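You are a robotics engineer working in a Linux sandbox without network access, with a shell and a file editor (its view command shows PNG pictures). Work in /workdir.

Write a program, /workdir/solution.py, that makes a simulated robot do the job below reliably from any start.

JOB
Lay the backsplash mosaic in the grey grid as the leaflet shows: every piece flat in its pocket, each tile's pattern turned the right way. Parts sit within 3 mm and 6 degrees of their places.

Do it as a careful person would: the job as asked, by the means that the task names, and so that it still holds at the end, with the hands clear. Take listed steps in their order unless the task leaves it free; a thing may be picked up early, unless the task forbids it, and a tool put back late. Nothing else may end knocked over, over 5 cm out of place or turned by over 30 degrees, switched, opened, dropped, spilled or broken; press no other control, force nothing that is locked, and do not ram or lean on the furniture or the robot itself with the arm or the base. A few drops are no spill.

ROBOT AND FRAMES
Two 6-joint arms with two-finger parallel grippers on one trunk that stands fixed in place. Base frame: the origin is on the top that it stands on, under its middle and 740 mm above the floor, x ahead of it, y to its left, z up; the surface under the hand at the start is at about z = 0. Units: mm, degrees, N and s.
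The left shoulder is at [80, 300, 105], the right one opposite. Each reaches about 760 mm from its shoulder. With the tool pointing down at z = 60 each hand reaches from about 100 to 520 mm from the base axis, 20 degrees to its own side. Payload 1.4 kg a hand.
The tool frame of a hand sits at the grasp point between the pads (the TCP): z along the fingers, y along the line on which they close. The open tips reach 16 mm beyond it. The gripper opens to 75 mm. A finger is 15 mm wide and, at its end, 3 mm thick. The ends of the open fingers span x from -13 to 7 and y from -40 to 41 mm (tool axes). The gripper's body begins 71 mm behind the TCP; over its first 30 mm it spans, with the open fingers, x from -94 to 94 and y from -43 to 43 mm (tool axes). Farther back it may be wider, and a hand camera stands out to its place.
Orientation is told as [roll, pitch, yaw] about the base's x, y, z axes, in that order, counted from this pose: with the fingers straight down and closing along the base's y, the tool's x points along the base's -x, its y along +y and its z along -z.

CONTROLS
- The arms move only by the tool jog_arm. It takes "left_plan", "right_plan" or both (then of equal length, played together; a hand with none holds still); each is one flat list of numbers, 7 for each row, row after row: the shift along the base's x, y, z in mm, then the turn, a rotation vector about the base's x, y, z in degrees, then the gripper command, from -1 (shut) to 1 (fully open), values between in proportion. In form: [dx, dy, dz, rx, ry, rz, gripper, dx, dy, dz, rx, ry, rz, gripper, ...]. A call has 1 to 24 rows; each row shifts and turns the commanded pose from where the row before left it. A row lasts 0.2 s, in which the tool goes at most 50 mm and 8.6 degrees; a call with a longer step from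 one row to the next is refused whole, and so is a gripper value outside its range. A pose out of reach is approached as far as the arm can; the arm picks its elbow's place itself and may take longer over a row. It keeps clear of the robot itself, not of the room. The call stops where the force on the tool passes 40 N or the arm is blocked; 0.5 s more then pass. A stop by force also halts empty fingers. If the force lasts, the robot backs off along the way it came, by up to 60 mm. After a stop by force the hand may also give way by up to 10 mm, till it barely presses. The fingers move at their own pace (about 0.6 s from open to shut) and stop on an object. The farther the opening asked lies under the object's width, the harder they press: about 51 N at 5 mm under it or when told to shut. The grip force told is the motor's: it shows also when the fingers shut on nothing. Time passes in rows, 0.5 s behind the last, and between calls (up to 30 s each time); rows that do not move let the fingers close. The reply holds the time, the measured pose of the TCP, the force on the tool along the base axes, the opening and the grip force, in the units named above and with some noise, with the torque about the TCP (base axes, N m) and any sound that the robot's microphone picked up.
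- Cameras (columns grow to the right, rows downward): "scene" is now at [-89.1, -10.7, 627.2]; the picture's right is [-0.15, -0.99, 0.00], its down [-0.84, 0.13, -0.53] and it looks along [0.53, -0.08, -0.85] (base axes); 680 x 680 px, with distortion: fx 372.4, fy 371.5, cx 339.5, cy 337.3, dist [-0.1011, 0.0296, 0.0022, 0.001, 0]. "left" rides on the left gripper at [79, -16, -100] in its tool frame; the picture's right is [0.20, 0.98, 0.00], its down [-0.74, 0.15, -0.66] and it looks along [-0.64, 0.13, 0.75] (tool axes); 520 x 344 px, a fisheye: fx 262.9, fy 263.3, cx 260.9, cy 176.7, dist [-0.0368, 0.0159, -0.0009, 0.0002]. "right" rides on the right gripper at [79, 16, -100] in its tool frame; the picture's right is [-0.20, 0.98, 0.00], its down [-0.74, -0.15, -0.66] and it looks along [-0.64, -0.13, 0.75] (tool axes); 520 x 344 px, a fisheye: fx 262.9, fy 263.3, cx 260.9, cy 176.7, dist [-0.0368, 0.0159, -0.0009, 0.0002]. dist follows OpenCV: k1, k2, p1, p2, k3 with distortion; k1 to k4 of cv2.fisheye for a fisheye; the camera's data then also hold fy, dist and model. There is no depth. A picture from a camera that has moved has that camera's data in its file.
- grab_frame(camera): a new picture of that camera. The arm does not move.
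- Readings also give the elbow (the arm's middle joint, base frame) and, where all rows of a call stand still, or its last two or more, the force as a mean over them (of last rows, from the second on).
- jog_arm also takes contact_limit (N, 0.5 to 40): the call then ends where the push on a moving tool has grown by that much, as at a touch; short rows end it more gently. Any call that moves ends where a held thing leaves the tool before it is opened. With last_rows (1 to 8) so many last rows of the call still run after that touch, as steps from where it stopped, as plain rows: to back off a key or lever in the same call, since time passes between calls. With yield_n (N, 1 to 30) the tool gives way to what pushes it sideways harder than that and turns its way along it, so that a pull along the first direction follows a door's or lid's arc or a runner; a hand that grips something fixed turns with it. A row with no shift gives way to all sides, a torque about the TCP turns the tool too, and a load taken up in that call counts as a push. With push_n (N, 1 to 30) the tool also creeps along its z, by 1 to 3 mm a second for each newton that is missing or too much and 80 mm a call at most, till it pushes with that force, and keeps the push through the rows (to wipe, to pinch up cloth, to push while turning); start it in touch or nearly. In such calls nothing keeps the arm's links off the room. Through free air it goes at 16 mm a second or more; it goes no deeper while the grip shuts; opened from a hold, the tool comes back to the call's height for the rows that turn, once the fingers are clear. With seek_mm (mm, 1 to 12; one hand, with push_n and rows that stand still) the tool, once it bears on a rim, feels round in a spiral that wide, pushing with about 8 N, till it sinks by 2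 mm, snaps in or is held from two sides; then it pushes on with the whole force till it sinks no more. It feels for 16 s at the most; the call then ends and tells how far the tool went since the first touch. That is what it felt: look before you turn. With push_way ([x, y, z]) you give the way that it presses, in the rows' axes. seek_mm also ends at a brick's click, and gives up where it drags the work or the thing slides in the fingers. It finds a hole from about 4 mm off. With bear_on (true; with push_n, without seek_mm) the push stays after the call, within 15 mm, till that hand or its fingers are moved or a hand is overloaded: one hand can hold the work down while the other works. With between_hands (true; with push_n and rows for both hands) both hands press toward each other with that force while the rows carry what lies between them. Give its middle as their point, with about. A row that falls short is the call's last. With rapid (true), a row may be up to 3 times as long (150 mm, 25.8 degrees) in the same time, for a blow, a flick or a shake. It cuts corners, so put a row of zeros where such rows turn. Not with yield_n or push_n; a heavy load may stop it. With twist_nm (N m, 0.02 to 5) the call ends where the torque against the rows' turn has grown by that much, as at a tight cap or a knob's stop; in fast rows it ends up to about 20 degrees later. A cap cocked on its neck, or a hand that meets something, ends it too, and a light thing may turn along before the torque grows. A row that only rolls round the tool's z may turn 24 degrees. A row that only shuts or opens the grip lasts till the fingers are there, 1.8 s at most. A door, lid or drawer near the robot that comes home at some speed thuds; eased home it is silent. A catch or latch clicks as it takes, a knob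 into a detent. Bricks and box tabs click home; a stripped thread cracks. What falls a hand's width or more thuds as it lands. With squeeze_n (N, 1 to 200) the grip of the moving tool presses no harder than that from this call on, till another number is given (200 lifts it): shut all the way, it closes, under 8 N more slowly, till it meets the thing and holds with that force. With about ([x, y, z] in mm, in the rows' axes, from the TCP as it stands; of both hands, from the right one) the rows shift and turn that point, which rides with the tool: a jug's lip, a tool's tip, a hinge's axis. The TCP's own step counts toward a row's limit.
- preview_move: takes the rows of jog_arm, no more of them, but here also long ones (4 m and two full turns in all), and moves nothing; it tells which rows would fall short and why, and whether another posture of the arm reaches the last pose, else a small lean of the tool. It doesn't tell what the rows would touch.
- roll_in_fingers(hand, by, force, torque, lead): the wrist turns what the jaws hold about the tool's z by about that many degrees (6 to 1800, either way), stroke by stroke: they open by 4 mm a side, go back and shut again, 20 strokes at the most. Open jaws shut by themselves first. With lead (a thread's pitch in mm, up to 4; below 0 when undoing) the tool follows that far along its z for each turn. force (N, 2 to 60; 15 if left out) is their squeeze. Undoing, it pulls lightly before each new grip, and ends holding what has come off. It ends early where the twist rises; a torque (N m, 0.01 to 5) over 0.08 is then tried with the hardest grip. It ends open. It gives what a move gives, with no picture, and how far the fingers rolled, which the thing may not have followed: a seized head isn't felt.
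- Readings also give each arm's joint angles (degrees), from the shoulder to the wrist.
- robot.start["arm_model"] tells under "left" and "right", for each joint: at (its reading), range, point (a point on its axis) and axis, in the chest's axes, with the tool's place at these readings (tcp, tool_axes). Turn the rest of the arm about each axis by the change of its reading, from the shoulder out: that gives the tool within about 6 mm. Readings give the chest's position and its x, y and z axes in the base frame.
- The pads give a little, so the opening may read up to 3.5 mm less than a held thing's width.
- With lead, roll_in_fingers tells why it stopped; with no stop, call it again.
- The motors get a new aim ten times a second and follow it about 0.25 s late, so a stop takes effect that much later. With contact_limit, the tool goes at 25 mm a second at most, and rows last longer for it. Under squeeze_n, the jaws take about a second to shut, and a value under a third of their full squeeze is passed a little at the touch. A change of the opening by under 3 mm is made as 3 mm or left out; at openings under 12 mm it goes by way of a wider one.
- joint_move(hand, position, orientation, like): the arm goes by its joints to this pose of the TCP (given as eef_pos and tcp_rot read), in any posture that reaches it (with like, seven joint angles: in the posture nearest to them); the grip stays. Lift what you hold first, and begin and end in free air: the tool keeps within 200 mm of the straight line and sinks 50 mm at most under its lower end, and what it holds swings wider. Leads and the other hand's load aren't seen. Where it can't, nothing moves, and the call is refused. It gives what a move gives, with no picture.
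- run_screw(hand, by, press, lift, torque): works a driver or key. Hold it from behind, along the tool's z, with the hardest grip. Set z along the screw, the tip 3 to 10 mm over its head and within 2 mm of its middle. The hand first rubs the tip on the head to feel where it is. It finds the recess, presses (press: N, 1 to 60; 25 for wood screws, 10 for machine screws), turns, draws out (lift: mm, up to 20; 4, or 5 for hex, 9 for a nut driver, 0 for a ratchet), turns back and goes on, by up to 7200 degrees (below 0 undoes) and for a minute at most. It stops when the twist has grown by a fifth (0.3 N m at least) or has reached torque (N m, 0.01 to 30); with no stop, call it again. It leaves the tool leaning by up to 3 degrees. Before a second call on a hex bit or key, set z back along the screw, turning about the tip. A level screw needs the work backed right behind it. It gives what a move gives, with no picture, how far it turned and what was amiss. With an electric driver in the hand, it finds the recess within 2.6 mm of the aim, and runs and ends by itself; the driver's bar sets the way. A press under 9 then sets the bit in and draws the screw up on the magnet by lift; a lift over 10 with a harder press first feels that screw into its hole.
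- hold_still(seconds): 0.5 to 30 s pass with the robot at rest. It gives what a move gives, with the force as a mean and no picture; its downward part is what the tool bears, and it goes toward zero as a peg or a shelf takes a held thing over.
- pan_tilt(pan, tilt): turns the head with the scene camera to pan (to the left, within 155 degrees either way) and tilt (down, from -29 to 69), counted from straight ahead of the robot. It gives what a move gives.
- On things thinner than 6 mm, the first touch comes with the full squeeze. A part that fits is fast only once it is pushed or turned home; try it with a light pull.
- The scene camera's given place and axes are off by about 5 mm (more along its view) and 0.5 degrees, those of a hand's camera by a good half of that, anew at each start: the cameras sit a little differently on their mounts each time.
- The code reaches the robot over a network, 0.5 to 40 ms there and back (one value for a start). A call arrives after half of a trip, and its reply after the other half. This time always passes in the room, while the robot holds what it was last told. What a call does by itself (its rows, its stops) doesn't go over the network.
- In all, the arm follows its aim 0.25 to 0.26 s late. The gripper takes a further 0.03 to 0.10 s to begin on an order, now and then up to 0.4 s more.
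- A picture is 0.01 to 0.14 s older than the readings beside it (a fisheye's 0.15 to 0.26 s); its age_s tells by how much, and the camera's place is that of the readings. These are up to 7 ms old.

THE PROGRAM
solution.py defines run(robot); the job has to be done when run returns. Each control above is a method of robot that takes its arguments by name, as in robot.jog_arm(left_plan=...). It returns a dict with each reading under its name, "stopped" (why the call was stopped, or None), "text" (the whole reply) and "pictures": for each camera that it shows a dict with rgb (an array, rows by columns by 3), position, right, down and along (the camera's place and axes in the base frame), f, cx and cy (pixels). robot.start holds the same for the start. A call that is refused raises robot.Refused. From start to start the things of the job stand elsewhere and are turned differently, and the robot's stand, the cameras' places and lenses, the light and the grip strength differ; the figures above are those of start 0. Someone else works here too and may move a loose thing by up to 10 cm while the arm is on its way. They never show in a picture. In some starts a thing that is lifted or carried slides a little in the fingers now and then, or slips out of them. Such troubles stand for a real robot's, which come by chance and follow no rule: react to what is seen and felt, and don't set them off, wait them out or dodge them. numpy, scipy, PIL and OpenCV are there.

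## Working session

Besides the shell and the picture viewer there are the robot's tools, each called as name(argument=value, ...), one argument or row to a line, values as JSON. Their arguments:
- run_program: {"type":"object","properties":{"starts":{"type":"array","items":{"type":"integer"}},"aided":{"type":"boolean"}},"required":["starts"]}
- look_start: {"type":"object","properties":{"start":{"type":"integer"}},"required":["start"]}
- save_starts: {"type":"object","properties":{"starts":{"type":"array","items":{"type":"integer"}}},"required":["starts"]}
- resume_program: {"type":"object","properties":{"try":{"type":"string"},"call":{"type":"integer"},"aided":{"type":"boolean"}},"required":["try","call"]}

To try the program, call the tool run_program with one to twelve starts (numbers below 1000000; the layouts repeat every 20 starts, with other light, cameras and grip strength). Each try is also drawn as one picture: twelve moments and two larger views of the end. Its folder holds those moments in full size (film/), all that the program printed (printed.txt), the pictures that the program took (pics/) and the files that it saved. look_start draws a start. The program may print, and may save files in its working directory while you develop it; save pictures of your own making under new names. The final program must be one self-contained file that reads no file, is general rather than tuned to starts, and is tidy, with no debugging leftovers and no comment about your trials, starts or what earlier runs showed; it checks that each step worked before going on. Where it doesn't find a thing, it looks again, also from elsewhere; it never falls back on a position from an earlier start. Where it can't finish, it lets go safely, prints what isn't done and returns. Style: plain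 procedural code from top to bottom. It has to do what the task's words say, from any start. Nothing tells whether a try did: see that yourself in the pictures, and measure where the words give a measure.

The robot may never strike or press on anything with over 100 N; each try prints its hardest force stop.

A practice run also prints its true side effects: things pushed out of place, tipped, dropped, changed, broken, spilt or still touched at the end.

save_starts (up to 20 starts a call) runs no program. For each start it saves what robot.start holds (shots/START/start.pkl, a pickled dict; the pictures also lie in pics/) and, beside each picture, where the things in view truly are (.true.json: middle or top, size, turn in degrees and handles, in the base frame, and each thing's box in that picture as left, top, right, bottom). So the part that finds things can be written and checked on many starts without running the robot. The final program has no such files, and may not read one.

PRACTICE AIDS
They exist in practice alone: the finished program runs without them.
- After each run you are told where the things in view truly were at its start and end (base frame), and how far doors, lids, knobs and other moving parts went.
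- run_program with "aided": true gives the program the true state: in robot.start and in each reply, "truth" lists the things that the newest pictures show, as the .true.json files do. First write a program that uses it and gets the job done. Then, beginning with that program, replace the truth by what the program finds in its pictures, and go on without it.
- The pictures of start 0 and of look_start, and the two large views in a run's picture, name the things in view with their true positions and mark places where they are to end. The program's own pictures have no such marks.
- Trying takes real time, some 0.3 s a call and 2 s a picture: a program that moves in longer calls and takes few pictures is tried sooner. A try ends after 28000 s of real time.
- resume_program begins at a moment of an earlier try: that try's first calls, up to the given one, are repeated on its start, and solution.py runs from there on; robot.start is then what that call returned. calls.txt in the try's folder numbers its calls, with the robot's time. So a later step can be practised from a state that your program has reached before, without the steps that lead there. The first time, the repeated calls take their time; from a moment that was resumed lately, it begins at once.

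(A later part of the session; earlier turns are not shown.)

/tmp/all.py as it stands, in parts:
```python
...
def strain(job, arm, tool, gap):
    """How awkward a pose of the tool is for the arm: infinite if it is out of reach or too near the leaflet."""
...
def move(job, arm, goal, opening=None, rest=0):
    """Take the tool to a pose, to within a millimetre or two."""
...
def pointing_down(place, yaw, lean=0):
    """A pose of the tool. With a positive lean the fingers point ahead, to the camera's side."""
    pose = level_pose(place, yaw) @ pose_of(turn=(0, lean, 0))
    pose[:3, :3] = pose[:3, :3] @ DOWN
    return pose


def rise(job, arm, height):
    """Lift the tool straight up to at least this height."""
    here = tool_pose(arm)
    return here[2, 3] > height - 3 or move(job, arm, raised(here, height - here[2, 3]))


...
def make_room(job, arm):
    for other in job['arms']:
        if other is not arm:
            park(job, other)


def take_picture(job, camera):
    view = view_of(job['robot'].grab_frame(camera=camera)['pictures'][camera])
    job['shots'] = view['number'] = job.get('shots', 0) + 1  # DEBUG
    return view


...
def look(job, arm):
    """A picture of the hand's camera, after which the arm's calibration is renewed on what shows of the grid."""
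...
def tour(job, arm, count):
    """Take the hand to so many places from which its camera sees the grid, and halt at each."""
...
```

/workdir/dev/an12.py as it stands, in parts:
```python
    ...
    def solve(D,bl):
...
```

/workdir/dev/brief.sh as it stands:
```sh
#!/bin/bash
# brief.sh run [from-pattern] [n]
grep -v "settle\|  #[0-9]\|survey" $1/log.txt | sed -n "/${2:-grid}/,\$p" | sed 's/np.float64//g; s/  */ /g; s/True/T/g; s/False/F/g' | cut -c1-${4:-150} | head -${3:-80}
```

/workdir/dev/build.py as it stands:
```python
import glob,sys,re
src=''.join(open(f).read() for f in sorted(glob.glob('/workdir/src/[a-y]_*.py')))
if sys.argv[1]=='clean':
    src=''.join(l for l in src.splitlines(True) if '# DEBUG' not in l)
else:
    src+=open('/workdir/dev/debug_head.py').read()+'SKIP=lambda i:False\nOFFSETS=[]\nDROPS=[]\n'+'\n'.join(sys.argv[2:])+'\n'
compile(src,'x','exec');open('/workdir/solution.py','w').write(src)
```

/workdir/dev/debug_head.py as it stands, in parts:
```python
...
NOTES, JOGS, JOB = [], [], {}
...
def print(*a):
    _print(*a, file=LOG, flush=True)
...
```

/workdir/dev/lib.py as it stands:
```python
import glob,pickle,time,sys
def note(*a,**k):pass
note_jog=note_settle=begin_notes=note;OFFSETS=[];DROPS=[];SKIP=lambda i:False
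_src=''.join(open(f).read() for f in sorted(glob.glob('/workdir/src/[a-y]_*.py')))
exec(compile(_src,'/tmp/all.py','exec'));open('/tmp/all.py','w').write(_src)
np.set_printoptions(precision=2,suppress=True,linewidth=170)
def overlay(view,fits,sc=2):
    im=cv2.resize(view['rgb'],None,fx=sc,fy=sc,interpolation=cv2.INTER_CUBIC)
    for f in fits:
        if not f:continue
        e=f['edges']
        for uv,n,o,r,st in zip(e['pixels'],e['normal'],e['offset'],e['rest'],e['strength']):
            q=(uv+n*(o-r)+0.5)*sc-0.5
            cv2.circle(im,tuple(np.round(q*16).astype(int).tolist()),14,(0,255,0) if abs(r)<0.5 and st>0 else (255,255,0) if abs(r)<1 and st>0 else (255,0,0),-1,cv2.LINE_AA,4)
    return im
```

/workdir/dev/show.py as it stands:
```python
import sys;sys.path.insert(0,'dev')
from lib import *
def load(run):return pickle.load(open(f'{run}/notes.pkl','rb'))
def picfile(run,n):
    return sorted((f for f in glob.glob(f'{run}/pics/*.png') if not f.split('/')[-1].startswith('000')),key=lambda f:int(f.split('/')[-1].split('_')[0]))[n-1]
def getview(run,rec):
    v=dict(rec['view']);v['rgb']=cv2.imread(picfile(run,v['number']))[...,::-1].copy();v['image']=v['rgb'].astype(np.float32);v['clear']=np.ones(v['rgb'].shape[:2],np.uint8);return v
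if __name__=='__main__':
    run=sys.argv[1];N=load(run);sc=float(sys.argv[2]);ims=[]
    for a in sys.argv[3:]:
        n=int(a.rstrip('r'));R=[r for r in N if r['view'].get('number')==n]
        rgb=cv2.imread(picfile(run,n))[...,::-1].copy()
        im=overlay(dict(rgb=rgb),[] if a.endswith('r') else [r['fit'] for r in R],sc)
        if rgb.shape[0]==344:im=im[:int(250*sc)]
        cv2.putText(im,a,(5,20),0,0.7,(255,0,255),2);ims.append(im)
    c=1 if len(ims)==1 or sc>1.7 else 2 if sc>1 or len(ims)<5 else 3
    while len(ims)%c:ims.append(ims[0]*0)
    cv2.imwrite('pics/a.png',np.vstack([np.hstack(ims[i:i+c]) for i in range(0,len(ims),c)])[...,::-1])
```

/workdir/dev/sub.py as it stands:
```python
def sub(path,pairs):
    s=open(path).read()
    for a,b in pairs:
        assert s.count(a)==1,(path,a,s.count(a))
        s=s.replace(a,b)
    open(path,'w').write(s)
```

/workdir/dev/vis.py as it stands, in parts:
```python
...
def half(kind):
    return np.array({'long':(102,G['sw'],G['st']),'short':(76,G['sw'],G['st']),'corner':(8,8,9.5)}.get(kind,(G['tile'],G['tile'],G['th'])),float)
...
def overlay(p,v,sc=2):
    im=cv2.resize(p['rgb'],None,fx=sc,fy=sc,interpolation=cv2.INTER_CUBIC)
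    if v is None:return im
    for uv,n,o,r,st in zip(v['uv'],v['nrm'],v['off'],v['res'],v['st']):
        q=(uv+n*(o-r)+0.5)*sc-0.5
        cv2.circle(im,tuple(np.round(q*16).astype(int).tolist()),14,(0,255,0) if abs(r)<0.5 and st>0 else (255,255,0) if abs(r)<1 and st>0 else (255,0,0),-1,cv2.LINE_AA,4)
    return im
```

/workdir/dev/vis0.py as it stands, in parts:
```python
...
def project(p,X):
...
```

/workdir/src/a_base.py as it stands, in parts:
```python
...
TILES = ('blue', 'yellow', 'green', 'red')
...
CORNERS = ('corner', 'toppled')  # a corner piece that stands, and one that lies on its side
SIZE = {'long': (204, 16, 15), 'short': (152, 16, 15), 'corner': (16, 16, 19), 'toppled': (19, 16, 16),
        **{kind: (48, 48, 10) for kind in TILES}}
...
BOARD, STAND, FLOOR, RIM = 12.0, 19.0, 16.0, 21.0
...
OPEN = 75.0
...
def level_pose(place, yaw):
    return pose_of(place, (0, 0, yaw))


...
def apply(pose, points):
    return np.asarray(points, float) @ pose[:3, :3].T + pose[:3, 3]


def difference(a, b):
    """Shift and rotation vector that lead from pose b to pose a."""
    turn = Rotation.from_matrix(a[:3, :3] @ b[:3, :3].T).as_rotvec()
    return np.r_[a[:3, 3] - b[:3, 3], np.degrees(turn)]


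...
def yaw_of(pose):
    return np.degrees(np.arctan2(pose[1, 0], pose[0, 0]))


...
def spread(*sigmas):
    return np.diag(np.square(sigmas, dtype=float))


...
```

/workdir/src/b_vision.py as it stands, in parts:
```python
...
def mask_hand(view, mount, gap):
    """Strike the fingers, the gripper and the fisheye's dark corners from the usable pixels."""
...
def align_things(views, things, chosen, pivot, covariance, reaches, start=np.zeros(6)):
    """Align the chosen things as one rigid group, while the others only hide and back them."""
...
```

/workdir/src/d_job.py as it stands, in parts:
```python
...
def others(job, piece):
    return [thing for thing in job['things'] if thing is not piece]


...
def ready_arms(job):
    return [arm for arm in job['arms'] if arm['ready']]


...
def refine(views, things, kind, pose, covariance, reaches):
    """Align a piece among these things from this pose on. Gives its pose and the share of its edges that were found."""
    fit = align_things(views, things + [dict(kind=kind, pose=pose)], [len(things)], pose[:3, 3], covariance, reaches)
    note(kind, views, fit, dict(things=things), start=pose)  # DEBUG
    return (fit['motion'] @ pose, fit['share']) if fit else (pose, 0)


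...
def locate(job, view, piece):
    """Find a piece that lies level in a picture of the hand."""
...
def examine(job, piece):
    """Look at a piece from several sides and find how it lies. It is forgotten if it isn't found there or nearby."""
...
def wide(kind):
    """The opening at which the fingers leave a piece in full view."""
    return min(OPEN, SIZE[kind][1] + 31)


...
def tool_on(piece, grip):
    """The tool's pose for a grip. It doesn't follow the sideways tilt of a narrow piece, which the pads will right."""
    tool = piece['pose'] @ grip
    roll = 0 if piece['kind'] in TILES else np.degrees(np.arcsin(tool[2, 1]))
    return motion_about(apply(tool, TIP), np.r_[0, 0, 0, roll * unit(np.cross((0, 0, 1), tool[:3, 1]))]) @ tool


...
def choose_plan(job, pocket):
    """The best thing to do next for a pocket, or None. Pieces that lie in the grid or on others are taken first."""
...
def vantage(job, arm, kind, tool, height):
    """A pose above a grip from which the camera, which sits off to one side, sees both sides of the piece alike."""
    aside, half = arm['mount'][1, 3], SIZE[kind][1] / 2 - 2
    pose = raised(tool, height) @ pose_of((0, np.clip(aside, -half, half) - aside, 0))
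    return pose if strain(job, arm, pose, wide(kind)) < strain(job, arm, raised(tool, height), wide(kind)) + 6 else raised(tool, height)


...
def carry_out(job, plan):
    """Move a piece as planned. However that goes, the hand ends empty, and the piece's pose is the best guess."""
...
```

```bash
cd /workdir && cat > /tmp/e4.py <<'EOF'
import sys;sys.path.insert(0,'dev')
from sub import sub
sub('src/d_job.py',[
("    return min(OPEN, SIZE[kind][1] + 31)","    return 62 if kind in CORNERS else OPEN"),
("    aside, half = arm['mount'][1, 3], SIZE[kind][1] / 2 - 2\n","    aside, half = arm['mount'][1, 3], SIZE[kind][1] / 2 - 8\n"),
])
EOF
python3 /tmp/e4.py
cat > /tmp/data.py <<'EOF'
def put_on_ground(view, things, kind, pose):
    eye = view['pose'][:3, 3]; best = []
    for level in (0, BOARD) if kind in CORNERS else (STAND,):
        lift = level + SIZE[kind][2] - pose[2, 3]
        flat = level_pose(pose[:3, 3] + (pose[:3, 3] - eye) * lift / (pose[2, 3] - eye[2]), yaw_of(pose))
        best.append((abs(lift), flat))
    return refine([view], things, kind, min(best, key=lambda b: b[0])[1], spread(2, 2, 0.7, 0.3, 0.3, 2), (3, 2, 2))
def all_round(job, arm, piece, label):
    place, views = piece['pose'][:3, 3], []
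    rise(job, arm, 64)
    for yaw in range(-180, 180, 45):
        poses = [(back / 10 + abs(lean) / 10, pointing_down(np.r_[place[0] - back, place[1], 66], yaw + 22 * (piece['kind'] in CORNERS), lean)) for back in (0, 40) for lean in (0, -15, 15, -30, 30)]
        cost, pose = min(((cost + strain(job, arm, pose, OPEN), pose) for cost, pose in poses), key=lambda o: o[0])
        if cost < 18:
            views.append((solve(arm, pose)[5], pose))
    views = [look(job, arm) for _, pose in sorted(views, key=lambda v: v[0]) if move(job, arm, pose, OPEN, 2)]
    note('round', views, None, job, arm, start=piece['pose']); NOTES[-1].update(label=label, index=[t is piece for t in job['things']].index(True))
    if views:
        flat = level_pose(place, yaw_of(piece['pose']))
        pose, share = refine(views, others(job, piece), piece['kind'], flat, spread(5, 5, 5, .3, .3, 8), (10, 7, 5, 3, 2, 2))
        print('  ROUND', label, piece['kind'], [v['number'] for v in views], round(share, 2), difference(pose, piece['pose']), pose[:3, 3])
        if share > 0.6: piece['pose'] = pose
        return views
_fill = fill
def fill(job, pocket):
    if pocket['kind'] in TILES:
        return _fill(job, pocket)
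    if pocket['plan'] == 'gave up': return
    plan = choose_plan(job, pocket)
    if not plan or plan['target'] is None:
        pocket['plan'] = 'gave up'; return
    arm, piece = plan['arm'], plan['piece']
    print(pocket['name'], plan['tag'], piece['pose'][:2, 3].round(), 't', job['time'], '#', job['shots'])
    if not piece['tried']:
        tool = tool_on(piece, plan['grip']); rise(job, arm, 72)
        move(job, arm, vantage(job, arm, piece['kind'], tool, 55), wide(piece['kind']), 2); locate(job, look(job, arm), piece)
        all_round(job, arm, piece, 'loose'); piece['examined'] = True; piece['tried'].append(None)
        return
    carry_out(job, plan)
    if np.linalg.norm((piece['pose'] - pocket['pose'])[:2, 3]) < 3 and arm['gap'] > 10:
        all_round(job, arm, piece, 'placed')
        piece['pose'] = level_pose(np.r_[piece['pose'][:2, 3], pocket['pose'][2, 3]], yaw_of(piece['pose']))
        piece['pocket'], pocket['piece'] = pocket, piece
    else:
        examine(job, piece)
        if len(piece['tried']) > 2: pocket['plan'] = 'gave up'
def verify(job):
    views = [look(job, arm) for arm in ready_arms(job) for _ in tour(job, arm, 4)]
    note('tour', views, None, job); make_room(job, None); take_picture(job, 'scene'); raise SystemExit
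EOF
python3 dev/build.py debug "$(cat /tmp/data.py)"
```

```text
(no output)
```

run_program(
  starts=[21,40,25,43],
)

```text
start 21: the program ran to its end; ended at 1565 s after 885 calls; force stops 3, the hardest at 45 N; side effects: none; picture: runs/012_start21/film.png
truly, at the start (base frame, mm): blue tile middle [180.0, 25.0, 24.0], turned -93.0 degrees; yellow tile middle [180.0, -435.0, 24.0], turned -178.0 degrees; yellow tile middle [265.0, 105.0, 24.0], turned -89.0 degrees; blue tile middle [180.0, -355.0, 24.0], turned -92.0 degrees; green tile middle [350.0, -355.0, 24.0], turned -87.0 degrees; red tile middle [265.0, -435.0, 24.0], turned 93.0 degrees; red tile middle [350.0, 105.0, 24.0], turned -2.0 degrees; green tile middle [265.0, -355.0, 24.0], turned 89.0 degrees; blue tile middle [180.0, 105.0, 24.0], turned -177.0 degrees; yellow tile middle [265.0, 25.0, 24.0], turned -1.0 degrees; yellow tile middle [350.0, -435.0, 24.0], turned 179.0 degrees; blue tile middle [350.0, 25.0, 24.0], turned 88.0 degrees; long border strip middle [285.0, 230.0, 27.0], turned 0.0 degrees; short border strip middle [285.0, 180.0, 27.0], turned 0.0 degrees; long border strip middle [285.0, -560.0, 27.0], turned 0.0 degrees; short border strip middle [285.0, -510.0, 27.0], turned 0.0 degrees
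truly, at the end (base frame, mm): blue tile middle [337.0, -88.0, 21.0], turned 180.0 degrees; yellow tile middle [233.0, -191.0, 21.0], turned 0.0 degrees; yellow tile middle [337.0, -139.0, 21.0], turned -180.0 degrees; blue tile middle [233.0, -243.0, 21.0], turned 0.0 degrees; green tile middle [285.0, -88.0, 21.0], turned 0.0 degrees; red tile middle [285.0, -139.0, 21.0], turned -180.0 degrees; red tile middle [286.0, -192.0, 21.0], turned 0.0 degrees; green tile middle [285.0, -243.0, 21.0], turned 180.0 degrees; blue tile middle [233.0, -87.0, 21.0], turned -90.0 degrees; yellow tile middle [337.0, -191.0, 21.0], turned 90.0 degrees; yellow tile middle [234.0, -139.0, 21.0], turned -90.0 degrees; blue tile middle [337.0, -243.0, 21.0], turned 90.0 degrees; long border strip middle [197.0, -166.0, 24.0], turned -90.0 degrees; short border strip middle [285.0, -51.0, 24.0], turned 0.0 degrees; long border strip middle [220.0, -281.0, 27.0], turned 1.0 degrees; short border strip middle [285.0, -510.0, 27.0], turned 0.0 degrees
real 1662 cpu 113 empty [14, 19]

start 40: the program ran to its end; ended at 2160 s after 1221 calls; force stops 1, the hardest at 44 N; side effects: none; picture: runs/012_start40/film.png
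truly, at the start (base frame, mm): blue tile middle [180.0, 125.0, 24.0], turned -93.0 degrees; yellow tile middle [180.0, -335.0, 24.0], turned -178.0 degrees; yellow tile middle [265.0, 205.0, 24.0], turned -89.0 degrees; blue tile middle [180.0, -255.0, 24.0], turned -92.0 degrees; green tile middle [350.0, -255.0, 24.0], turned -87.0 degrees; red tile middle [265.0, -335.0, 24.0], turned 93.0 degrees; red tile middle [350.0, 205.0, 24.0], turned -2.0 degrees; green tile middle [265.0, -255.0, 24.0], turned 89.0 degrees; blue tile middle [180.0, 205.0, 24.0], turned -177.0 degrees; yellow tile middle [265.0, 125.0, 24.0], turned -1.0 degrees; yellow tile middle [350.0, -335.0, 24.0], turned 179.0 degrees; blue tile middle [350.0, 125.0, 24.0], turned 88.0 degrees; long border strip middle [285.0, 330.0, 27.0], turned 0.0 degrees; short border strip middle [285.0, 280.0, 27.0], turned 0.0 degrees; long border strip middle [285.0, -460.0, 27.0], turned 0.0 degrees; short border strip middle [285.0, -410.0, 27.0], turned 0.0 degrees
truly, at the end (base frame, mm): blue tile middle [337.0, -143.0, 21.0], turned 90.0 degrees; yellow tile middle [233.0, -90.0, 21.0], turned 1.0 degrees; yellow tile middle [233.0, -39.0, 21.0], turned -90.0 degrees; blue tile middle [233.0, 14.0, 21.0], turned -90.0 degrees; green tile middle [285.0, 14.0, 21.0], turned 0.0 degrees; red tile middle [284.0, -90.0, 21.0], turned 0.0 degrees; red tile middle [285.0, -39.0, 21.0], turned 180.0 degrees; green tile middle [284.0, -142.0, 21.0], turned 180.0 degrees; blue tile middle [338.0, 13.0, 21.0], turned 180.0 degrees; yellow tile middle [337.0, -91.0, 21.0], turned 90.0 degrees; yellow tile middle [337.0, -38.0, 21.0], turned 180.0 degrees; blue tile middle [233.0, -142.0, 21.0], turned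 0.0 degrees; long border strip middle [276.0, 325.0, 27.0], turned 2.0 degrees; short border strip middle [285.0, 49.0, 24.0], turned 0.0 degrees; long border strip middle [373.0, -65.0, 24.0], turned 90.0 degrees; short border strip middle [284.0, -179.0, 24.0], turned 0.0 degrees
real 2459 cpu 131 empty [15, 17, 18, 19]

start 25: the program ran to its end; ended at 1681 s after 941 calls; force stops 0; side effects: none; picture: runs/012_start25/film.png
truly, at the start (base frame, mm): blue tile middle [230.0, 75.0, 24.0], turned -93.0 degrees; yellow tile middle [230.0, -385.0, 24.0], turned -178.0 degrees; yellow tile middle [315.0, 155.0, 24.0], turned -89.0 degrees; blue tile middle [230.0, -305.0, 24.0], turned -92.0 degrees; green tile middle [400.0, -305.0, 24.0], turned -87.0 degrees; red tile middle [315.0, -385.0, 24.0], turned 93.0 degrees; red tile middle [400.0, 155.0, 24.0], turned -2.0 degrees; green tile middle [315.0, -305.0, 24.0], turned 89.0 degrees; blue tile middle [230.0, 155.0, 24.0], turned -177.0 degrees; yellow tile middle [315.0, 75.0, 24.0], turned -1.0 degrees; yellow tile middle [400.0, -385.0, 24.0], turned 179.0 degrees; blue tile middle [400.0, 75.0, 24.0], turned 88.0 degrees; long border strip middle [335.0, 280.0, 27.0], turned 0.0 degrees; short border strip middle [335.0, 230.0, 27.0], turned 0.0 degrees; long border strip middle [335.0, -510.0, 27.0], turned 0.0 degrees; short border strip middle [335.0, -460.0, 27.0], turned 0.0 degrees
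truly, at the end (base frame, mm): blue tile middle [284.0, -193.0, 21.0], turned 0.0 degrees; yellow tile middle [283.0, -140.0, 21.0], turned 0.0 degrees; yellow tile middle [283.0, -89.0, 21.0], turned -90.0 degrees; blue tile middle [388.0, -193.0, 21.0], turned 90.0 degrees; green tile middle [335.0, -192.0, 21.0], turned -180.0 degrees; red tile middle [336.0, -141.0, 21.0], turned 0.0 degrees; red tile middle [336.0, -89.0, 21.0], turned 180.0 degrees; green tile middle [336.0, -37.0, 21.0], turned 0.0 degrees; blue tile middle [284.0, -37.0, 21.0], turned -90.0 degrees; yellow tile middle [388.0, -141.0, 21.0], turned 90.0 degrees; yellow tile middle [388.0, -89.0, 21.0], turned -180.0 degrees; blue tile middle [387.0, -37.0, 21.0], turned -180.0 degrees; long border strip middle [248.0, -115.0, 24.0], turned -90.0 degrees; short border strip middle [336.0, -1.0, 24.0], turned 0.0 degrees; long border strip middle [423.0, -115.0, 24.0], turned 90.0 degrees; short border strip middle [335.0, -229.0, 24.0], turned 0.0 degrees
real 1692 cpu 94 empty []

start 43: the program ran to its end; ended at 1721 s after 960 calls; force stops 0; side effects: none; picture: runs/012_start43/film.png
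truly, at the start (base frame, mm): blue tile middle [180.0, 75.0, 24.0], turned -93.0 degrees; yellow tile middle [180.0, -385.0, 24.0], turned -178.0 degrees; yellow tile middle [265.0, 155.0, 24.0], turned -89.0 degrees; blue tile middle [180.0, -305.0, 24.0], turned -92.0 degrees; green tile middle [350.0, -305.0, 24.0], turned -87.0 degrees; red tile middle [265.0, -385.0, 24.0], turned 93.0 degrees; red tile middle [350.0, 155.0, 24.0], turned -2.0 degrees; green tile middle [265.0, -305.0, 24.0], turned 89.0 degrees; blue tile middle [180.0, 155.0, 24.0], turned -177.0 degrees; yellow tile middle [265.0, 75.0, 24.0], turned -1.0 degrees; yellow tile middle [350.0, -385.0, 24.0], turned 179.0 degrees; blue tile middle [350.0, 75.0, 24.0], turned 88.0 degrees; long border strip middle [285.0, 280.0, 27.0], turned 0.0 degrees; short border strip middle [285.0, 230.0, 27.0], turned 0.0 degrees; long border strip middle [285.0, -510.0, 27.0], turned 0.0 degrees; short border strip middle [285.0, -460.0, 27.0], turned 0.0 degrees
truly, at the end (base frame, mm): blue tile middle [233.0, -36.0, 21.0], turned -90.0 degrees; yellow tile middle [233.0, -140.0, 21.0], turned 0.0 degrees; yellow tile middle [233.0, -89.0, 21.0], turned -90.0 degrees; blue tile middle [233.0, -192.0, 21.0], turned 0.0 degrees; green tile middle [285.0, -37.0, 21.0], turned 0.0 degrees; red tile middle [284.0, -141.0, 21.0], turned 0.0 degrees; red tile middle [285.0, -88.0, 21.0], turned 180.0 degrees; green tile middle [285.0, -193.0, 21.0], turned 180.0 degrees; blue tile middle [336.0, -193.0, 21.0], turned 90.0 degrees; yellow tile middle [337.0, -141.0, 21.0], turned 90.0 degrees; yellow tile middle [336.0, -89.0, 21.0], turned -180.0 degrees; blue tile middle [336.0, -37.0, 21.0], turned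 180.0 degrees; long border strip middle [373.0, -115.0, 24.0], turned -90.0 degrees; short border strip middle [285.0, -1.0, 24.0], turned 0.0 degrees; long border strip middle [285.0, -510.0, 27.0], turned 0.0 degrees; short border strip middle [284.0, -228.0, 24.0], turned 0.0 degrees
real 1784 cpu 107 empty [15]
```

```bash
cd /workdir; du -sh runs/012_start21/*; mkdir -p keep; for r in runs/012_*; do tar cf - $r/pics | split -b 35m - keep/$(basename $r).tar. ; done; du -sh keep; for s in 21 40; do echo == $s; dev/brief.sh runs/012_start$s "short piece" 400 125 | grep -v "^ hand F" | awk '!/preview/' | head -75; done
```

```text
20K	runs/012_start21/calls.txt
2.6M	runs/012_start21/film
1.3M	runs/012_start21/film.png
444K	runs/012_start21/jogs.pkl
48K	runs/012_start21/log.txt
8.6M	runs/012_start21/notes.pkl
65M	runs/012_start21/pics
4.0K	runs/012_start21/printed.txt
84K	runs/012_start21/solution.py
276M	keep
== 21
short piece at (0, 114) ('left', -7, 0, 6.5) [290. 180.] t 705.8 # 114
 locate short 0.76 1.0 [ 5.81 0.3 -4.33 -0.02 -0.25 -0.19] 29.7 1.0 33.0
 ROUND loose short [116, 117, 118, 119, 120, 121] 0.87 [-0.67 0.27 0.16 -0.11 -0.16 -0.12] [291.94 180.21 33.17]
short piece at (0, 114) ('left', -7, 0, 6.5) [292. 180.] t 737.8 # 121
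 close 1.0 [ 0.7 -0.27 -0.96 0.01 -0.03 0.01] [292.64 179.94 32.21] 0.2
 hand T 1.0 [-0.96 0.26 -1.57 0.12 0.8 0.45] gap 15.2
 servo [-0.07 0.27] [0.09 0.5 ] [4.02 4.02 4.34 4.35] 5.2
 ROUND placed short [126, 127, 128, 129, 130, 131] 0.97 [ 0.35 0.68 -1.01 -0.15 0.05 -0.02] [292.5 -50.55 29.99]
short piece at (0, -114) ('right', 0, 0, 2.4) [ 311. -555.] t 804.3 # 131
 locate short 0.74 1.0 [ 9.99 -5.4 -7.49 0.16 -0.72 -0.09] 26.5 1.0 32.8
 ROUND loose short [133, 134, 135, 136, 137, 138] 0.75 [-0.18 0.3 0.86 -0.12 0.01 -0.01] [ 316.86 -560.18 33.64]
short piece at (0, -114) ('right', 0, 0, 2.5) [ 317. -560.] t 830.2 # 138
 close 0.83 [ 2.15 -0.17 -1.71 0.01 -0.49 0.08] [ 319.02 -560.35 31.93] 0.4
 hand T 1.0 [-0.33 0.18 0.43 -0.03 0.31 -0.21] gap 15.4
 servo [ 0.58 -0.98] [0.61 1.23] [4.91 4.9 4.79 4.78] 5
 servo [ 0.31 -0.03] [0.35 0.35] [4.9 4.91 5.62 5.63] 5
 ROUND placed short [144, 145, 146, 147, 148, 149, 150] 0.9 [-2.09 -0.28 0.89 0.05 1.3 0.14] [ 289.37 -279.51 31.89]
long piece at (-88, 0) ('left', -22, 0, 17.0) [290. 228.] t 903.7 # 150
 locate long 0.52 1.0 [ 7.04 2.8 -4.39 -0.01 0.77 -0.25] 29.6 1.0 32.5
 ROUND loose long [152, 153, 154, 155, 156, 157] 0.87 [-0.06 -0.32 0. 0.01 -0.22 0.09] [292.16 230.08 32.52]
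long piece at (-88, 0) ('left', -22, 0, 17.4) [292. 230.] t 935.2 # 157
 close 0.99 [ 2.05 0.12 -1.22 -0. -0.11 -0.01] [294.21 230.2 31.3 ] 0.1
 hand T 0.8 [-0.61 0.2 -0.99 0.1 0.59 0.12] gap 15.2
 servo [-0.14 1.51] [0.2 2.13] [7.06 7.11 4.84 4.89] 6.3
 servo [0.84 0. ] [0.85 0.03] [6.66 6.69 6.67 6.7 ] 5.7
 servo [ 0.88 -0.25] [0.92 0.69] [5.57 5.57 7.98 7.98] 5.5
 servo [-0.22 0.12] [0.25 0.49] [7.23 7.22 5.66 5.66] 6.4
 ROUND placed long [165, 166, 167, 168, 169, 170] 0.93 [-0.15 2.66 1.29 1.01 -0.37 0.11] [ 203.66 -162.31 32.29]
corner piece at (88, 114) ('right', -14, 90, 21.7) [438. 1.] t 1027.2 # 170
 locate corner 0.86 0.9 [ -0.46 -0.19 -1.67 -1.07 0.84 -18.87] 29.3 0.68 31.0
 locate corner 0.43 0.59 [ 60.29 -51.24 -0.55 -0.16 0.02 8.43] 30.4 0.58 31.0
 locate corner 0.42 0.19 [-42.95 -44.62 -0.83 -0. -0.02 -30.08] 30.2 0.18 31.0
 ROUND loose corner [172, 173, 174, 175, 176, 177] 0.66 [ -2.27 0.23 -0.65 0.05 0.05 -19.36] [435.31 0.88 30.35]
corner piece at (88, 114) ('right', -14, 0, 19.4) [ 465. -458.] t 1063.8 # 177
 locate corner 0.9 0.82 [ -1.18 -1.21 -4.42 -0.85 0.45 -29.15] 14.6 0.74 19.0
 ROUND loose corner [179, 180, 181, 182, 183] 0.69 [-0.06 0.1 0.54 0.01 -0.04 0.52] [ 461.92 -456.26 19.55]
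corner piece at (88, 114) ('right', 0, 90, 15.5) [ 431. -394.] t 1093.8 # 183
 locate corner 0.87 0.64 [-0.13 0.9 -0.59 0.08 0.32 -6.12] 30.4 0.69 31.0
 ROUND loose corner [185, 186, 187, 188, 189, 190] 0.8 [-0.1 -0.07 0.84 0.1 0.1 0.57] [ 430.09 -393.3 31.81]
corner piece at (88, 114) ('right', -14, 90, 14.8) [ 462. -456.] t 1127.2 # 190
 close 0.93 [-1.41 -0.08 0.2 0.04 -0.11 -0.06] [ 460.51 -456.35 19.75] 0.1
 hand T 0.94 [-0.23 0.06 -0.09 -0.05 -0.27 0.01] gap 14.8
 servo [ 0.6 -0.1] [0.6 0.1] [5.5 5.52 5.45 5.47] 5
 ROUND placed corner [195, 196, 197, 198, 199, 200] 0.61 [ 0.33 -0.22 -0.04 -0.05 -0.01 -0.45] [380.47 -51.71 34.96]
corner piece at (88, -114) ('right', 0, 90, 9.9) [ 430. -393.] t 1186.8 # 200
 close 0.85 [-0.36 0.32 -0.14 -0.02 0.03 0.05] [ 429.73 -392.98 31.67] 0.2
 hand T 0.94 [ 0.06 0. 0.14 -0.01 0.12 0. ] gap 14.8
 servo [0.53 0.23] [0.56 0.26] [5.57 5.55 5.55 5.53] 5
 ROUND placed corner [205, 206, 207, 208, 209, 210] 0.6 [ 0.21 -0.19 0.76 0.02 0.06 -0.11] [ 379.68 -279.68 35.76]
corner piece at (-88, 114) ('left', 0, 90, 8.6) [408. 177.] t 1245.1 # 210
 locate corner 0.88 0.83 [ 1.76 0.45 -0.68 -0.09 0.21 4.37] 30.3 0.83 31.0
 ROUND loose corner [212, 213, 214, 215, 216] 0.75 [-0.3 0.69 0.06 -0.04 0.11 6.71] [409.36 177.56 31.04]
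corner piece at (-88, 114) ('left', 0, 90, 8.6) [409. 178.] t 1276.8 # 216
 close 0.87 [-0.06 -0.24 -0.19 0.03 0.1 -0.7 ] [409.3 177.32 30.85] 0.2
 hand T 0.96 [-0.14 0.06 0.22 -0.03 0.5 0. ] gap 14.8
 servo [-0.87 0.39] [0.87 0.4 ] [3.87 3.83 3.83 3.78] 5
 ROUND placed corner [221, 222, 223, 224, 225] 0.42 [-0.32 -1.46 3.87 0.02 0.01 -0.7 ] [203.83 -52.43 38.87]
corner piece at (-88, -114) ('right', 7, 180, 5.8) [435. 1.] t 1337.7 # 225
 close 0.77 [-0.93 1.15 0.06 0.03 -0. 0.36] [434.38 2.03 30.41] 0.1
 hand T 0.29 [ 0.94 -0. 0.47 0. 0.05 -0. ] gap 15.0
 slid? 1.0 [ 0.81 -0. 2.7 0.01 -17.59 -0.01]
 hand T 1.0 [ 0.14 -0. -0.25 0.01 -0.1 -0. ] gap 14.8
 hand T 1.0 [ 0.16 -0. -0.16 0.01 -0.08 -0.01] gap 14.8
 PUT BACK
 examine corner 0.76 [ 7.03 -2.06 1.17 1.06 -0.06 1.85] [441.4 -0.03 31.58] 1.1 [233, 234, 235] [F, T, T]
corner piece at (-88, -114) ('right', -14, 90, 8.9) [441. -0.] t 1413.9 # 235
 close 1.0 [-1.24 -0.46 -0.01 -0.08 0.05 -0.19] [440.16 -0.49 31.57] 1.1
 hand T 0.94 [-0.66 0.01 -0.06 -0.01 0.1 0. ] gap 14.6
 STOP stopped in row 5 (right hand): the force on the tool passed its limit at 44 N (the reading [] [ 0.37 1.41 2.59 -3.63 0.
 hand T 0.95 [-0.21 -0.01 0.09 -0.01 0.13 0.01] gap 14.8
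 STOP stopped in row 7 (right hand): the force on the tool passed its limit at 45 N (the reading [] [ 0.01 1.21 2.72 -4.14 0.
 hand T 0.89 [-0.13 -0. 0.04 -0.01 0.03 0.01] gap 14.6
 STOP stopped in row 6 (right hand): the force on the tool passed its limit at 45 N (the reading [] [ 0.28 1.34 2.63 -4.43 0.
 PUT BACK
 examine corner 0.75 [-3.33 0.14 -0.41 -2.78 3.78 -5.88] [436.83 -0.35 31.16] 4.1 [243, 244, 245] [T, F, T]
== 40
short piece at (0, 114) ('left', 0, 0, 4.6) [285. 282.] t 1051.2 # 142
 locate short 0.83 1.0 [ 5.84 3.65 -5.61 -0.05 0.01 0.26] 28.4 1.0 32.7
 ROUND loose short [144, 145, 146, 147, 148, 149, 150] 0.88 [-0.08 -0.22 0.35 0.13 0.05 0.11] [287.43 285.21 33.03]
short piece at (0, 114) ('left', 0, 0, 4.6) [287. 285.] t 1087.0 # 150
 close 0.98 [ 1.7 -1.09 -1.87 0.02 -0.29 -0.19] [289.13 284.12 31.16] 0.2
 hand T 1.0 [-0.06 0.11 -0.4 -0.01 -0.34 -0.13] gap 15.2
 servo [ 0.41 -1.29] [0.5 2.07] [3.8 3.76 5.62 5.57] 5
 servo [0.46 0.15] [0.53 0.72] [6.06 6.06 4.81 4.8 ] 5
 ROUND placed short [156, 157, 158, 159, 160, 161] 0.98 [-0.1 -0.23 -0.93 -0.05 0.07 -0.15] [288.92 53.57 30.07]
short piece at (0, -114) ('right', 0, 0, 2.3) [ 288. -399.] t 1163.2 # 161
 locate short 0.79 1.0 [ 7.37 -5.08 -4.86 0.01 -0.32 0.26] 29.1 1.0 32.7
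 ROUND loose short [163, 164, 165, 166, 167, 168] 0.73 [-1.25 -0.03 0.41 -0.04 0. -0.06] [ 291.55 -404.06 33.12]
short piece at (0, -114) ('right', 0, 0, 2.3) [ 292. -404.] t 1190.2 # 168
 close 0.86 [ 1.34 0.87 -1.39 -0. -0.53 0.11] [ 292.9 -403.2 31.73] 0.5
 STOP stopped in row 3 (right hand): the held thing left the tool; the commanded pose is now the [] [ 0.25 -0.26 -0.03 0.58 0
 FALLEN [ 294.06 -403.83 62.47] 0.0
 examine short 0.91 [ 6.17 -2.34 -1.42 -6.19 0.11 -0.15] [ 300.23 -406.17 32.58] 6.2 [170, 171, 172] [F, F, T]
short piece at (0, -114) ('right', 0, 0, 2.3) [ 300. -406.] t 1220.9 # 172
 close 0.86 [-0.3 0.42 -0.07 0.01 0.05 0.22] [ 299.93 -405.74 32.51] 6.2
 hand T 1.0 [-0.78 0.1 -0.26 -0.01 0.32 -0.33] gap 15.2
 servo [ 0.52 -0.75] [0.53 0.86] [4.25 4.18 5.79 5.71] 5
 ROUND placed short [177, 178, 179, 180, 181, 182] 0.97 [-0.28 0.29 -0.94 0.05 -0.1 0.26] [ 289.97 -173.92 30.06]
long piece at (88, 0) ('right', -7, 0, 7.7) [ 292. -450.] t 1273.2 # 182
 locate long 0.81 1.0 [ 5.12 -4.45 -5.59 -0.03 0.16 0.22] 28.4 1.0 32.5
 ROUND loose long [184, 185, 186, 187, 188, 189] 0.74 [-1.48 -0.05 0.52 -0.12 -0.04 0.14] [ 291.87 -454.39 33.02]
long piece at (88, 0) ('right', -7, 0, 7.7) [ 292. -454.] t 1301.0 # 189
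 close 0.92 [ 1.67 0.01 -1.34 -0.01 -0.37 -0.16] [ 293.53 -454.38 31.69] 0.2
 hand T 0.83 [ 0.24 0.4 1.71 0.01 -0.7 0.23] gap 15.2
 servo [1.22 0.1 ] [1.24 0.38] [5.06 5.05 5.65 5.64] 5
 servo [0.33 0.62] [0.33 0.68] [4.63 4.69 5.27 5.32] 5
 ROUND placed long [195, 196, 197, 198, 199, 200] 0.96 [ 0.57 -0.21 -1.25 -0.01 -0.08 -0.02] [378.2 -59.94 29.75]
long piece at (-88, 0) ('left', -7, 0, 4.0) [287. 333.] t 1375.4 # 200
 locate long 0.86 1.0 [ 5.06 2.33 -4.62 -0.09 0.33 0.09] 29.4 1.0 32.6
 ROUND loose long [202, 203, 204, 205, 206, 207, 208] 0.81 [-2. -0.18 0.47 0.07 -0.37 0.41] [286.93 334.94 33.12]
long piece at (-88, 0) ('left', -7, 0, 4.0) [287. 335.] t 1409.9 # 208
 close 1.0 [ 2.48 -0.73 -1.71 -0.03 -0.13 -0.58] [289.41 334.21 31.41] 0.3
 hand T 0.76 [-0.24 0.33 -1.18 0.03 0.61 0.21] gap 15.2
 hand T 0.77 [-0.35 -0.1 0.02 0.08 0.06 0.2 ] gap 15.2
 hand T 0.95 [-0.54 -0.14 0. 0.14 0.15 0.33] gap 15.2
 PUT BACK
 examine long 0.96 [-3.27 -3.01 2.17 -3.14 0.04 0.48] [286.14 331.21 33.58] 3.1 [216, 217, 218] [T, F, F]
long piece at (-88, 0) ('left', -7, 0, 4.0) [286. 331.] t 1493.7 # 218
 close 1.0 [ 0.25 0.03 0.08 0.07 -0.08 -0.14] [286.39 331.23 33.66] 3.1
 hand T 0.79 [-0.28 0.06 -0.37 0.1 0.53 0.3 ] gap 15.2
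 hand T 0.73 [-0.6 -0.15 -0.03 0.17 0.26 0.4 ] gap 15.2
 slid? 0.93 [-8.44 -0.57 -0.25 0.11 3.71 0.08]
 hand T 0.87 [ 0.48 0.13 -0.01 0. 0.76 0.02] gap 15.2
 PUT BACK
 examine long 0.95 [-8.41 -2.61 -0.9 6.49 0.26 1.1 ] [277.97 328.63 32.76] 3.4 [226, 227, 228] [T, F, F]
corner piece at (88, 114) ('left', 0, 90, 18.8) [407. 234.] t 1576.5 # 228
 locate corner 0.87 1.0 [ 1.33 -0.31 1. -0.2 0.35 12.67] 32.0 1.0 31.0
 ROUND loose corner [230, 231, 232, 233, 234, 235] 0.72 [-0.43 0.4 0.08 -0.06 0. 1.88] [407.93 234.33 31.13]
corner piece at (88, 114) ('left', 0, 0, 18.9) [422. 131.] t 1607.2 # 235
 locate corner 0.82 0.99 [ -1.06 -0.57 0.9 -0. 0.22 -14.48] 31.9 0.99 31.0
 ROUND loose corner [237, 238, 239, 240, 241, 242] 0.06 [-3.03 -0.45 -0.76 0. -0.01 -1.21] [417.68 130.04 30.29]
corner piece at (88, 114) ('left', 0, 90, 18.8) [408. 234.] t 1643.7 # 242
 close 0.99 [-0.05 0.36 -0.19 -0.02 0.16 -0.65] [407.88 234.69 30.94] 0.2
 hand T 0.76 [ 0.59 -0.02 0.37 0. 0.04 0. ] gap 15.0
 servo [-0.65 1.75] [0.7 1.81] [6.76 6.84 6.7 6.78] 5
 servo [-1.04 1.36] [1.12 1.44] [4.95 5.03 4.87 4.95] 5
 hand T 0.82 [ 0.02 -0.01 -0.15 0.01 -0.17 -0. ] gap 15.0
 servo [-0.25 1.03] [0.35 1.13] [5.66 5.63 5.59 5.56] 5
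 servo [-0.55 0.52] [0.6 0.57] [6.06 6.06 6. 6. ] 5
 ROUND placed corner [252, 253, 254, 255, 256, 257] 0.6 [ 0.67 -0.47 0.25 -0.02 0. 0.06] [377.69 53.79 35.25]
corner piece at (88, -114) ('right', -22, 0, 15.9) [ 471. -348.] t 1795.1 # 257
 locate corner 0.82 0.88 [ 0.3 -0.57 1.27 -0.32 0.7 6.92] 20.3 0.9 19.1
 STOP None [] [ 0.13 -0.47 0.66 6.32 0.41 -4.13] [ 497.56 -349.51 71.83] 75.0 [11.7, -0.1, 1.2]
 ROUND loose corner [259, 260, 261, 262, 263] 0.53 [ 3.18 0.81 -3.16 -0.01 -0. -0.25] [ 476.05 -347.81 15.9 ]
corner piece at (88, -114) ('right', 0, 0, 16.1) [ 427. -182.] t 1828.7 # 263
 locate corner 0.83 1.0 [-0.49 -2.03 -1.18 0.45 0.33 -4.98] 29.8 1.0 30.9
 ROUND loose corner [265, 266, 267, 268, 269] 0.79 [-0.46 0.18 0.73 -0.03 0.04 -1.05] [ 425.26 -183.67 31.68]
corner piece at (88, -114) ('right', -22, 0, 15.9) [ 473. -349.] t 1857.7 # 269
 close 0.88 [-0.44 0.26 -0.5 0.13 0.16 -0.67] [ 472.44 -348.36 18.56] 0.2
 hand T 0.62 [ 0.59 0.05 0.39 -0.04 0.06 0.02] gap 14.8
 slid? 1.0 [-9.95 -0. 3.83 -0. 13.71 0. ]
```

View /workdir/runs/012_start25/film.png

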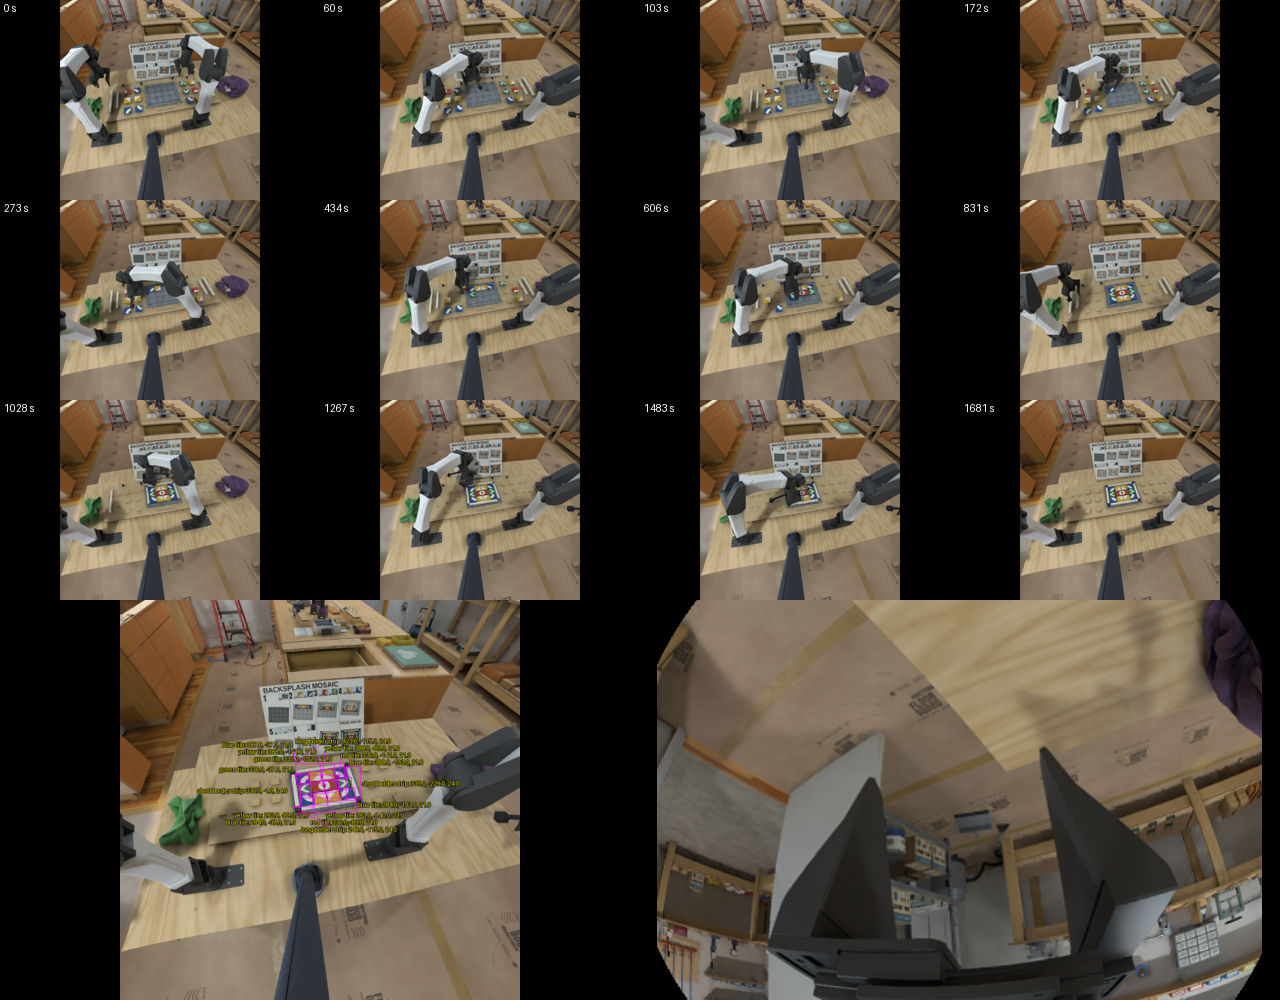

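```bash
cd /workdir && cat > dev/rounds.py <<'EOF'
# recorded multi-view sets
import sys;sys.path.insert(0,'dev')
from show import *
from functools import lru_cache
RUNS=sorted(glob.glob('runs/012_*'))
@lru_cache(None)
def files(run):return sorted((f for f in glob.glob(f'{run}/pics/*.png') if not f.split('/')[-1].startswith('000')),key=lambda f:int(f.split('/')[-1].split('_')[0]))
def mk(run,v,arm,gap=None):
    v=dict(v);v['rgb']=cv2.imread(files(run)[v['number']-1])[...,::-1].copy();v['image']=v['rgb'].astype(np.float32);v['clear']=np.ones(v['rgb'].shape[:2],np.uint8)
    mask_hand(v,arm['mount'],arm['gap'] if gap is None else gap);return v
def rounds(want,runs=None):
    for run in runs or RUNS:
        for r in load(run):
            if r['tag']=='round' and r['views'] and want(r['label'],r['things'][r['index']]['kind']):
                th=[dict(t) for t in r['things']];p=th.pop(r['index'])
                yield dict(run=run,label=r['label'],kind=p['kind'],pose=r['start'],things=th,views=[mk(run,v,r['arm'],75) for v in r['views']],name=f"{run[-2:]}:{r['views'][0]['number']}")
def fit(views,things,kind,pose,cov,reaches):
    f=align_things(views,things+[dict(kind=kind,pose=pose)],[len(things)],pose[:3,3],cov,reaches)
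    return (f['motion']@pose,f['share'],f) if f else (pose,0,None)
def crop(v,f,centre,half,sc,text='',gamma=0.75):
    rgb=(255*(v['image']/255)**gamma).astype(np.uint8)
    if f:
        m=f['edges']['view']==v['number'];f=dict(edges={k:a[m] for k,a in f['edges'].items()})
    im=overlay(dict(rgb=rgb),[f],sc);u,w=project(v,centre)
    u=int(np.clip(u,half[0],520-half[0]));w=int(np.clip(w,half[1],344-half[1]))
    im=im[int((w-half[1])*sc):,int((u-half[0])*sc):][:int(2*half[1]*sc),:int(2*half[0]*sc)].copy()
    cv2.putText(im,f"{v['number']} {text}",(3,14),0,0.45,(255,0,255),1);return im
def sheet(ims,cols):
    h=min(i.shape[0] for i in ims);w=min(i.shape[1] for i in ims);ims=[i[:h,:w] for i in ims]
    while len(ims)%cols:ims.append(ims[0]*0)
    cv2.imwrite('pics/a.png',np.vstack([np.hstack(ims[i:i+cols]) for i in range(0,len(ims),cols)])[...,::-1])
EOF
cat > /tmp/a.py <<'EOF'
import sys;sys.path.insert(0,'dev')
from rounds import *
ims=[]
for c in rounds(lambda l,k:k=='short' and l=='loose',['runs/012_start25','runs/012_start43']):
    row=[]
    for v in c['views']:
        e=v['pose'][:3,3];ends=apply(c['pose'],[(70,0,-7),(-70,0,-7)]);end=min(ends,key=lambda p:np.linalg.norm(p-e))
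        u,w=project(v,end)
        if w>250:end=max(ends,key=lambda p:np.linalg.norm(p-e))
        row.append(crop(v,None,end,(32,32),4,gamma=1))
    ims+=row[:5]
sheet(ims,5)
EOF
python3 /tmp/a.py
```

```text
(no output)
```

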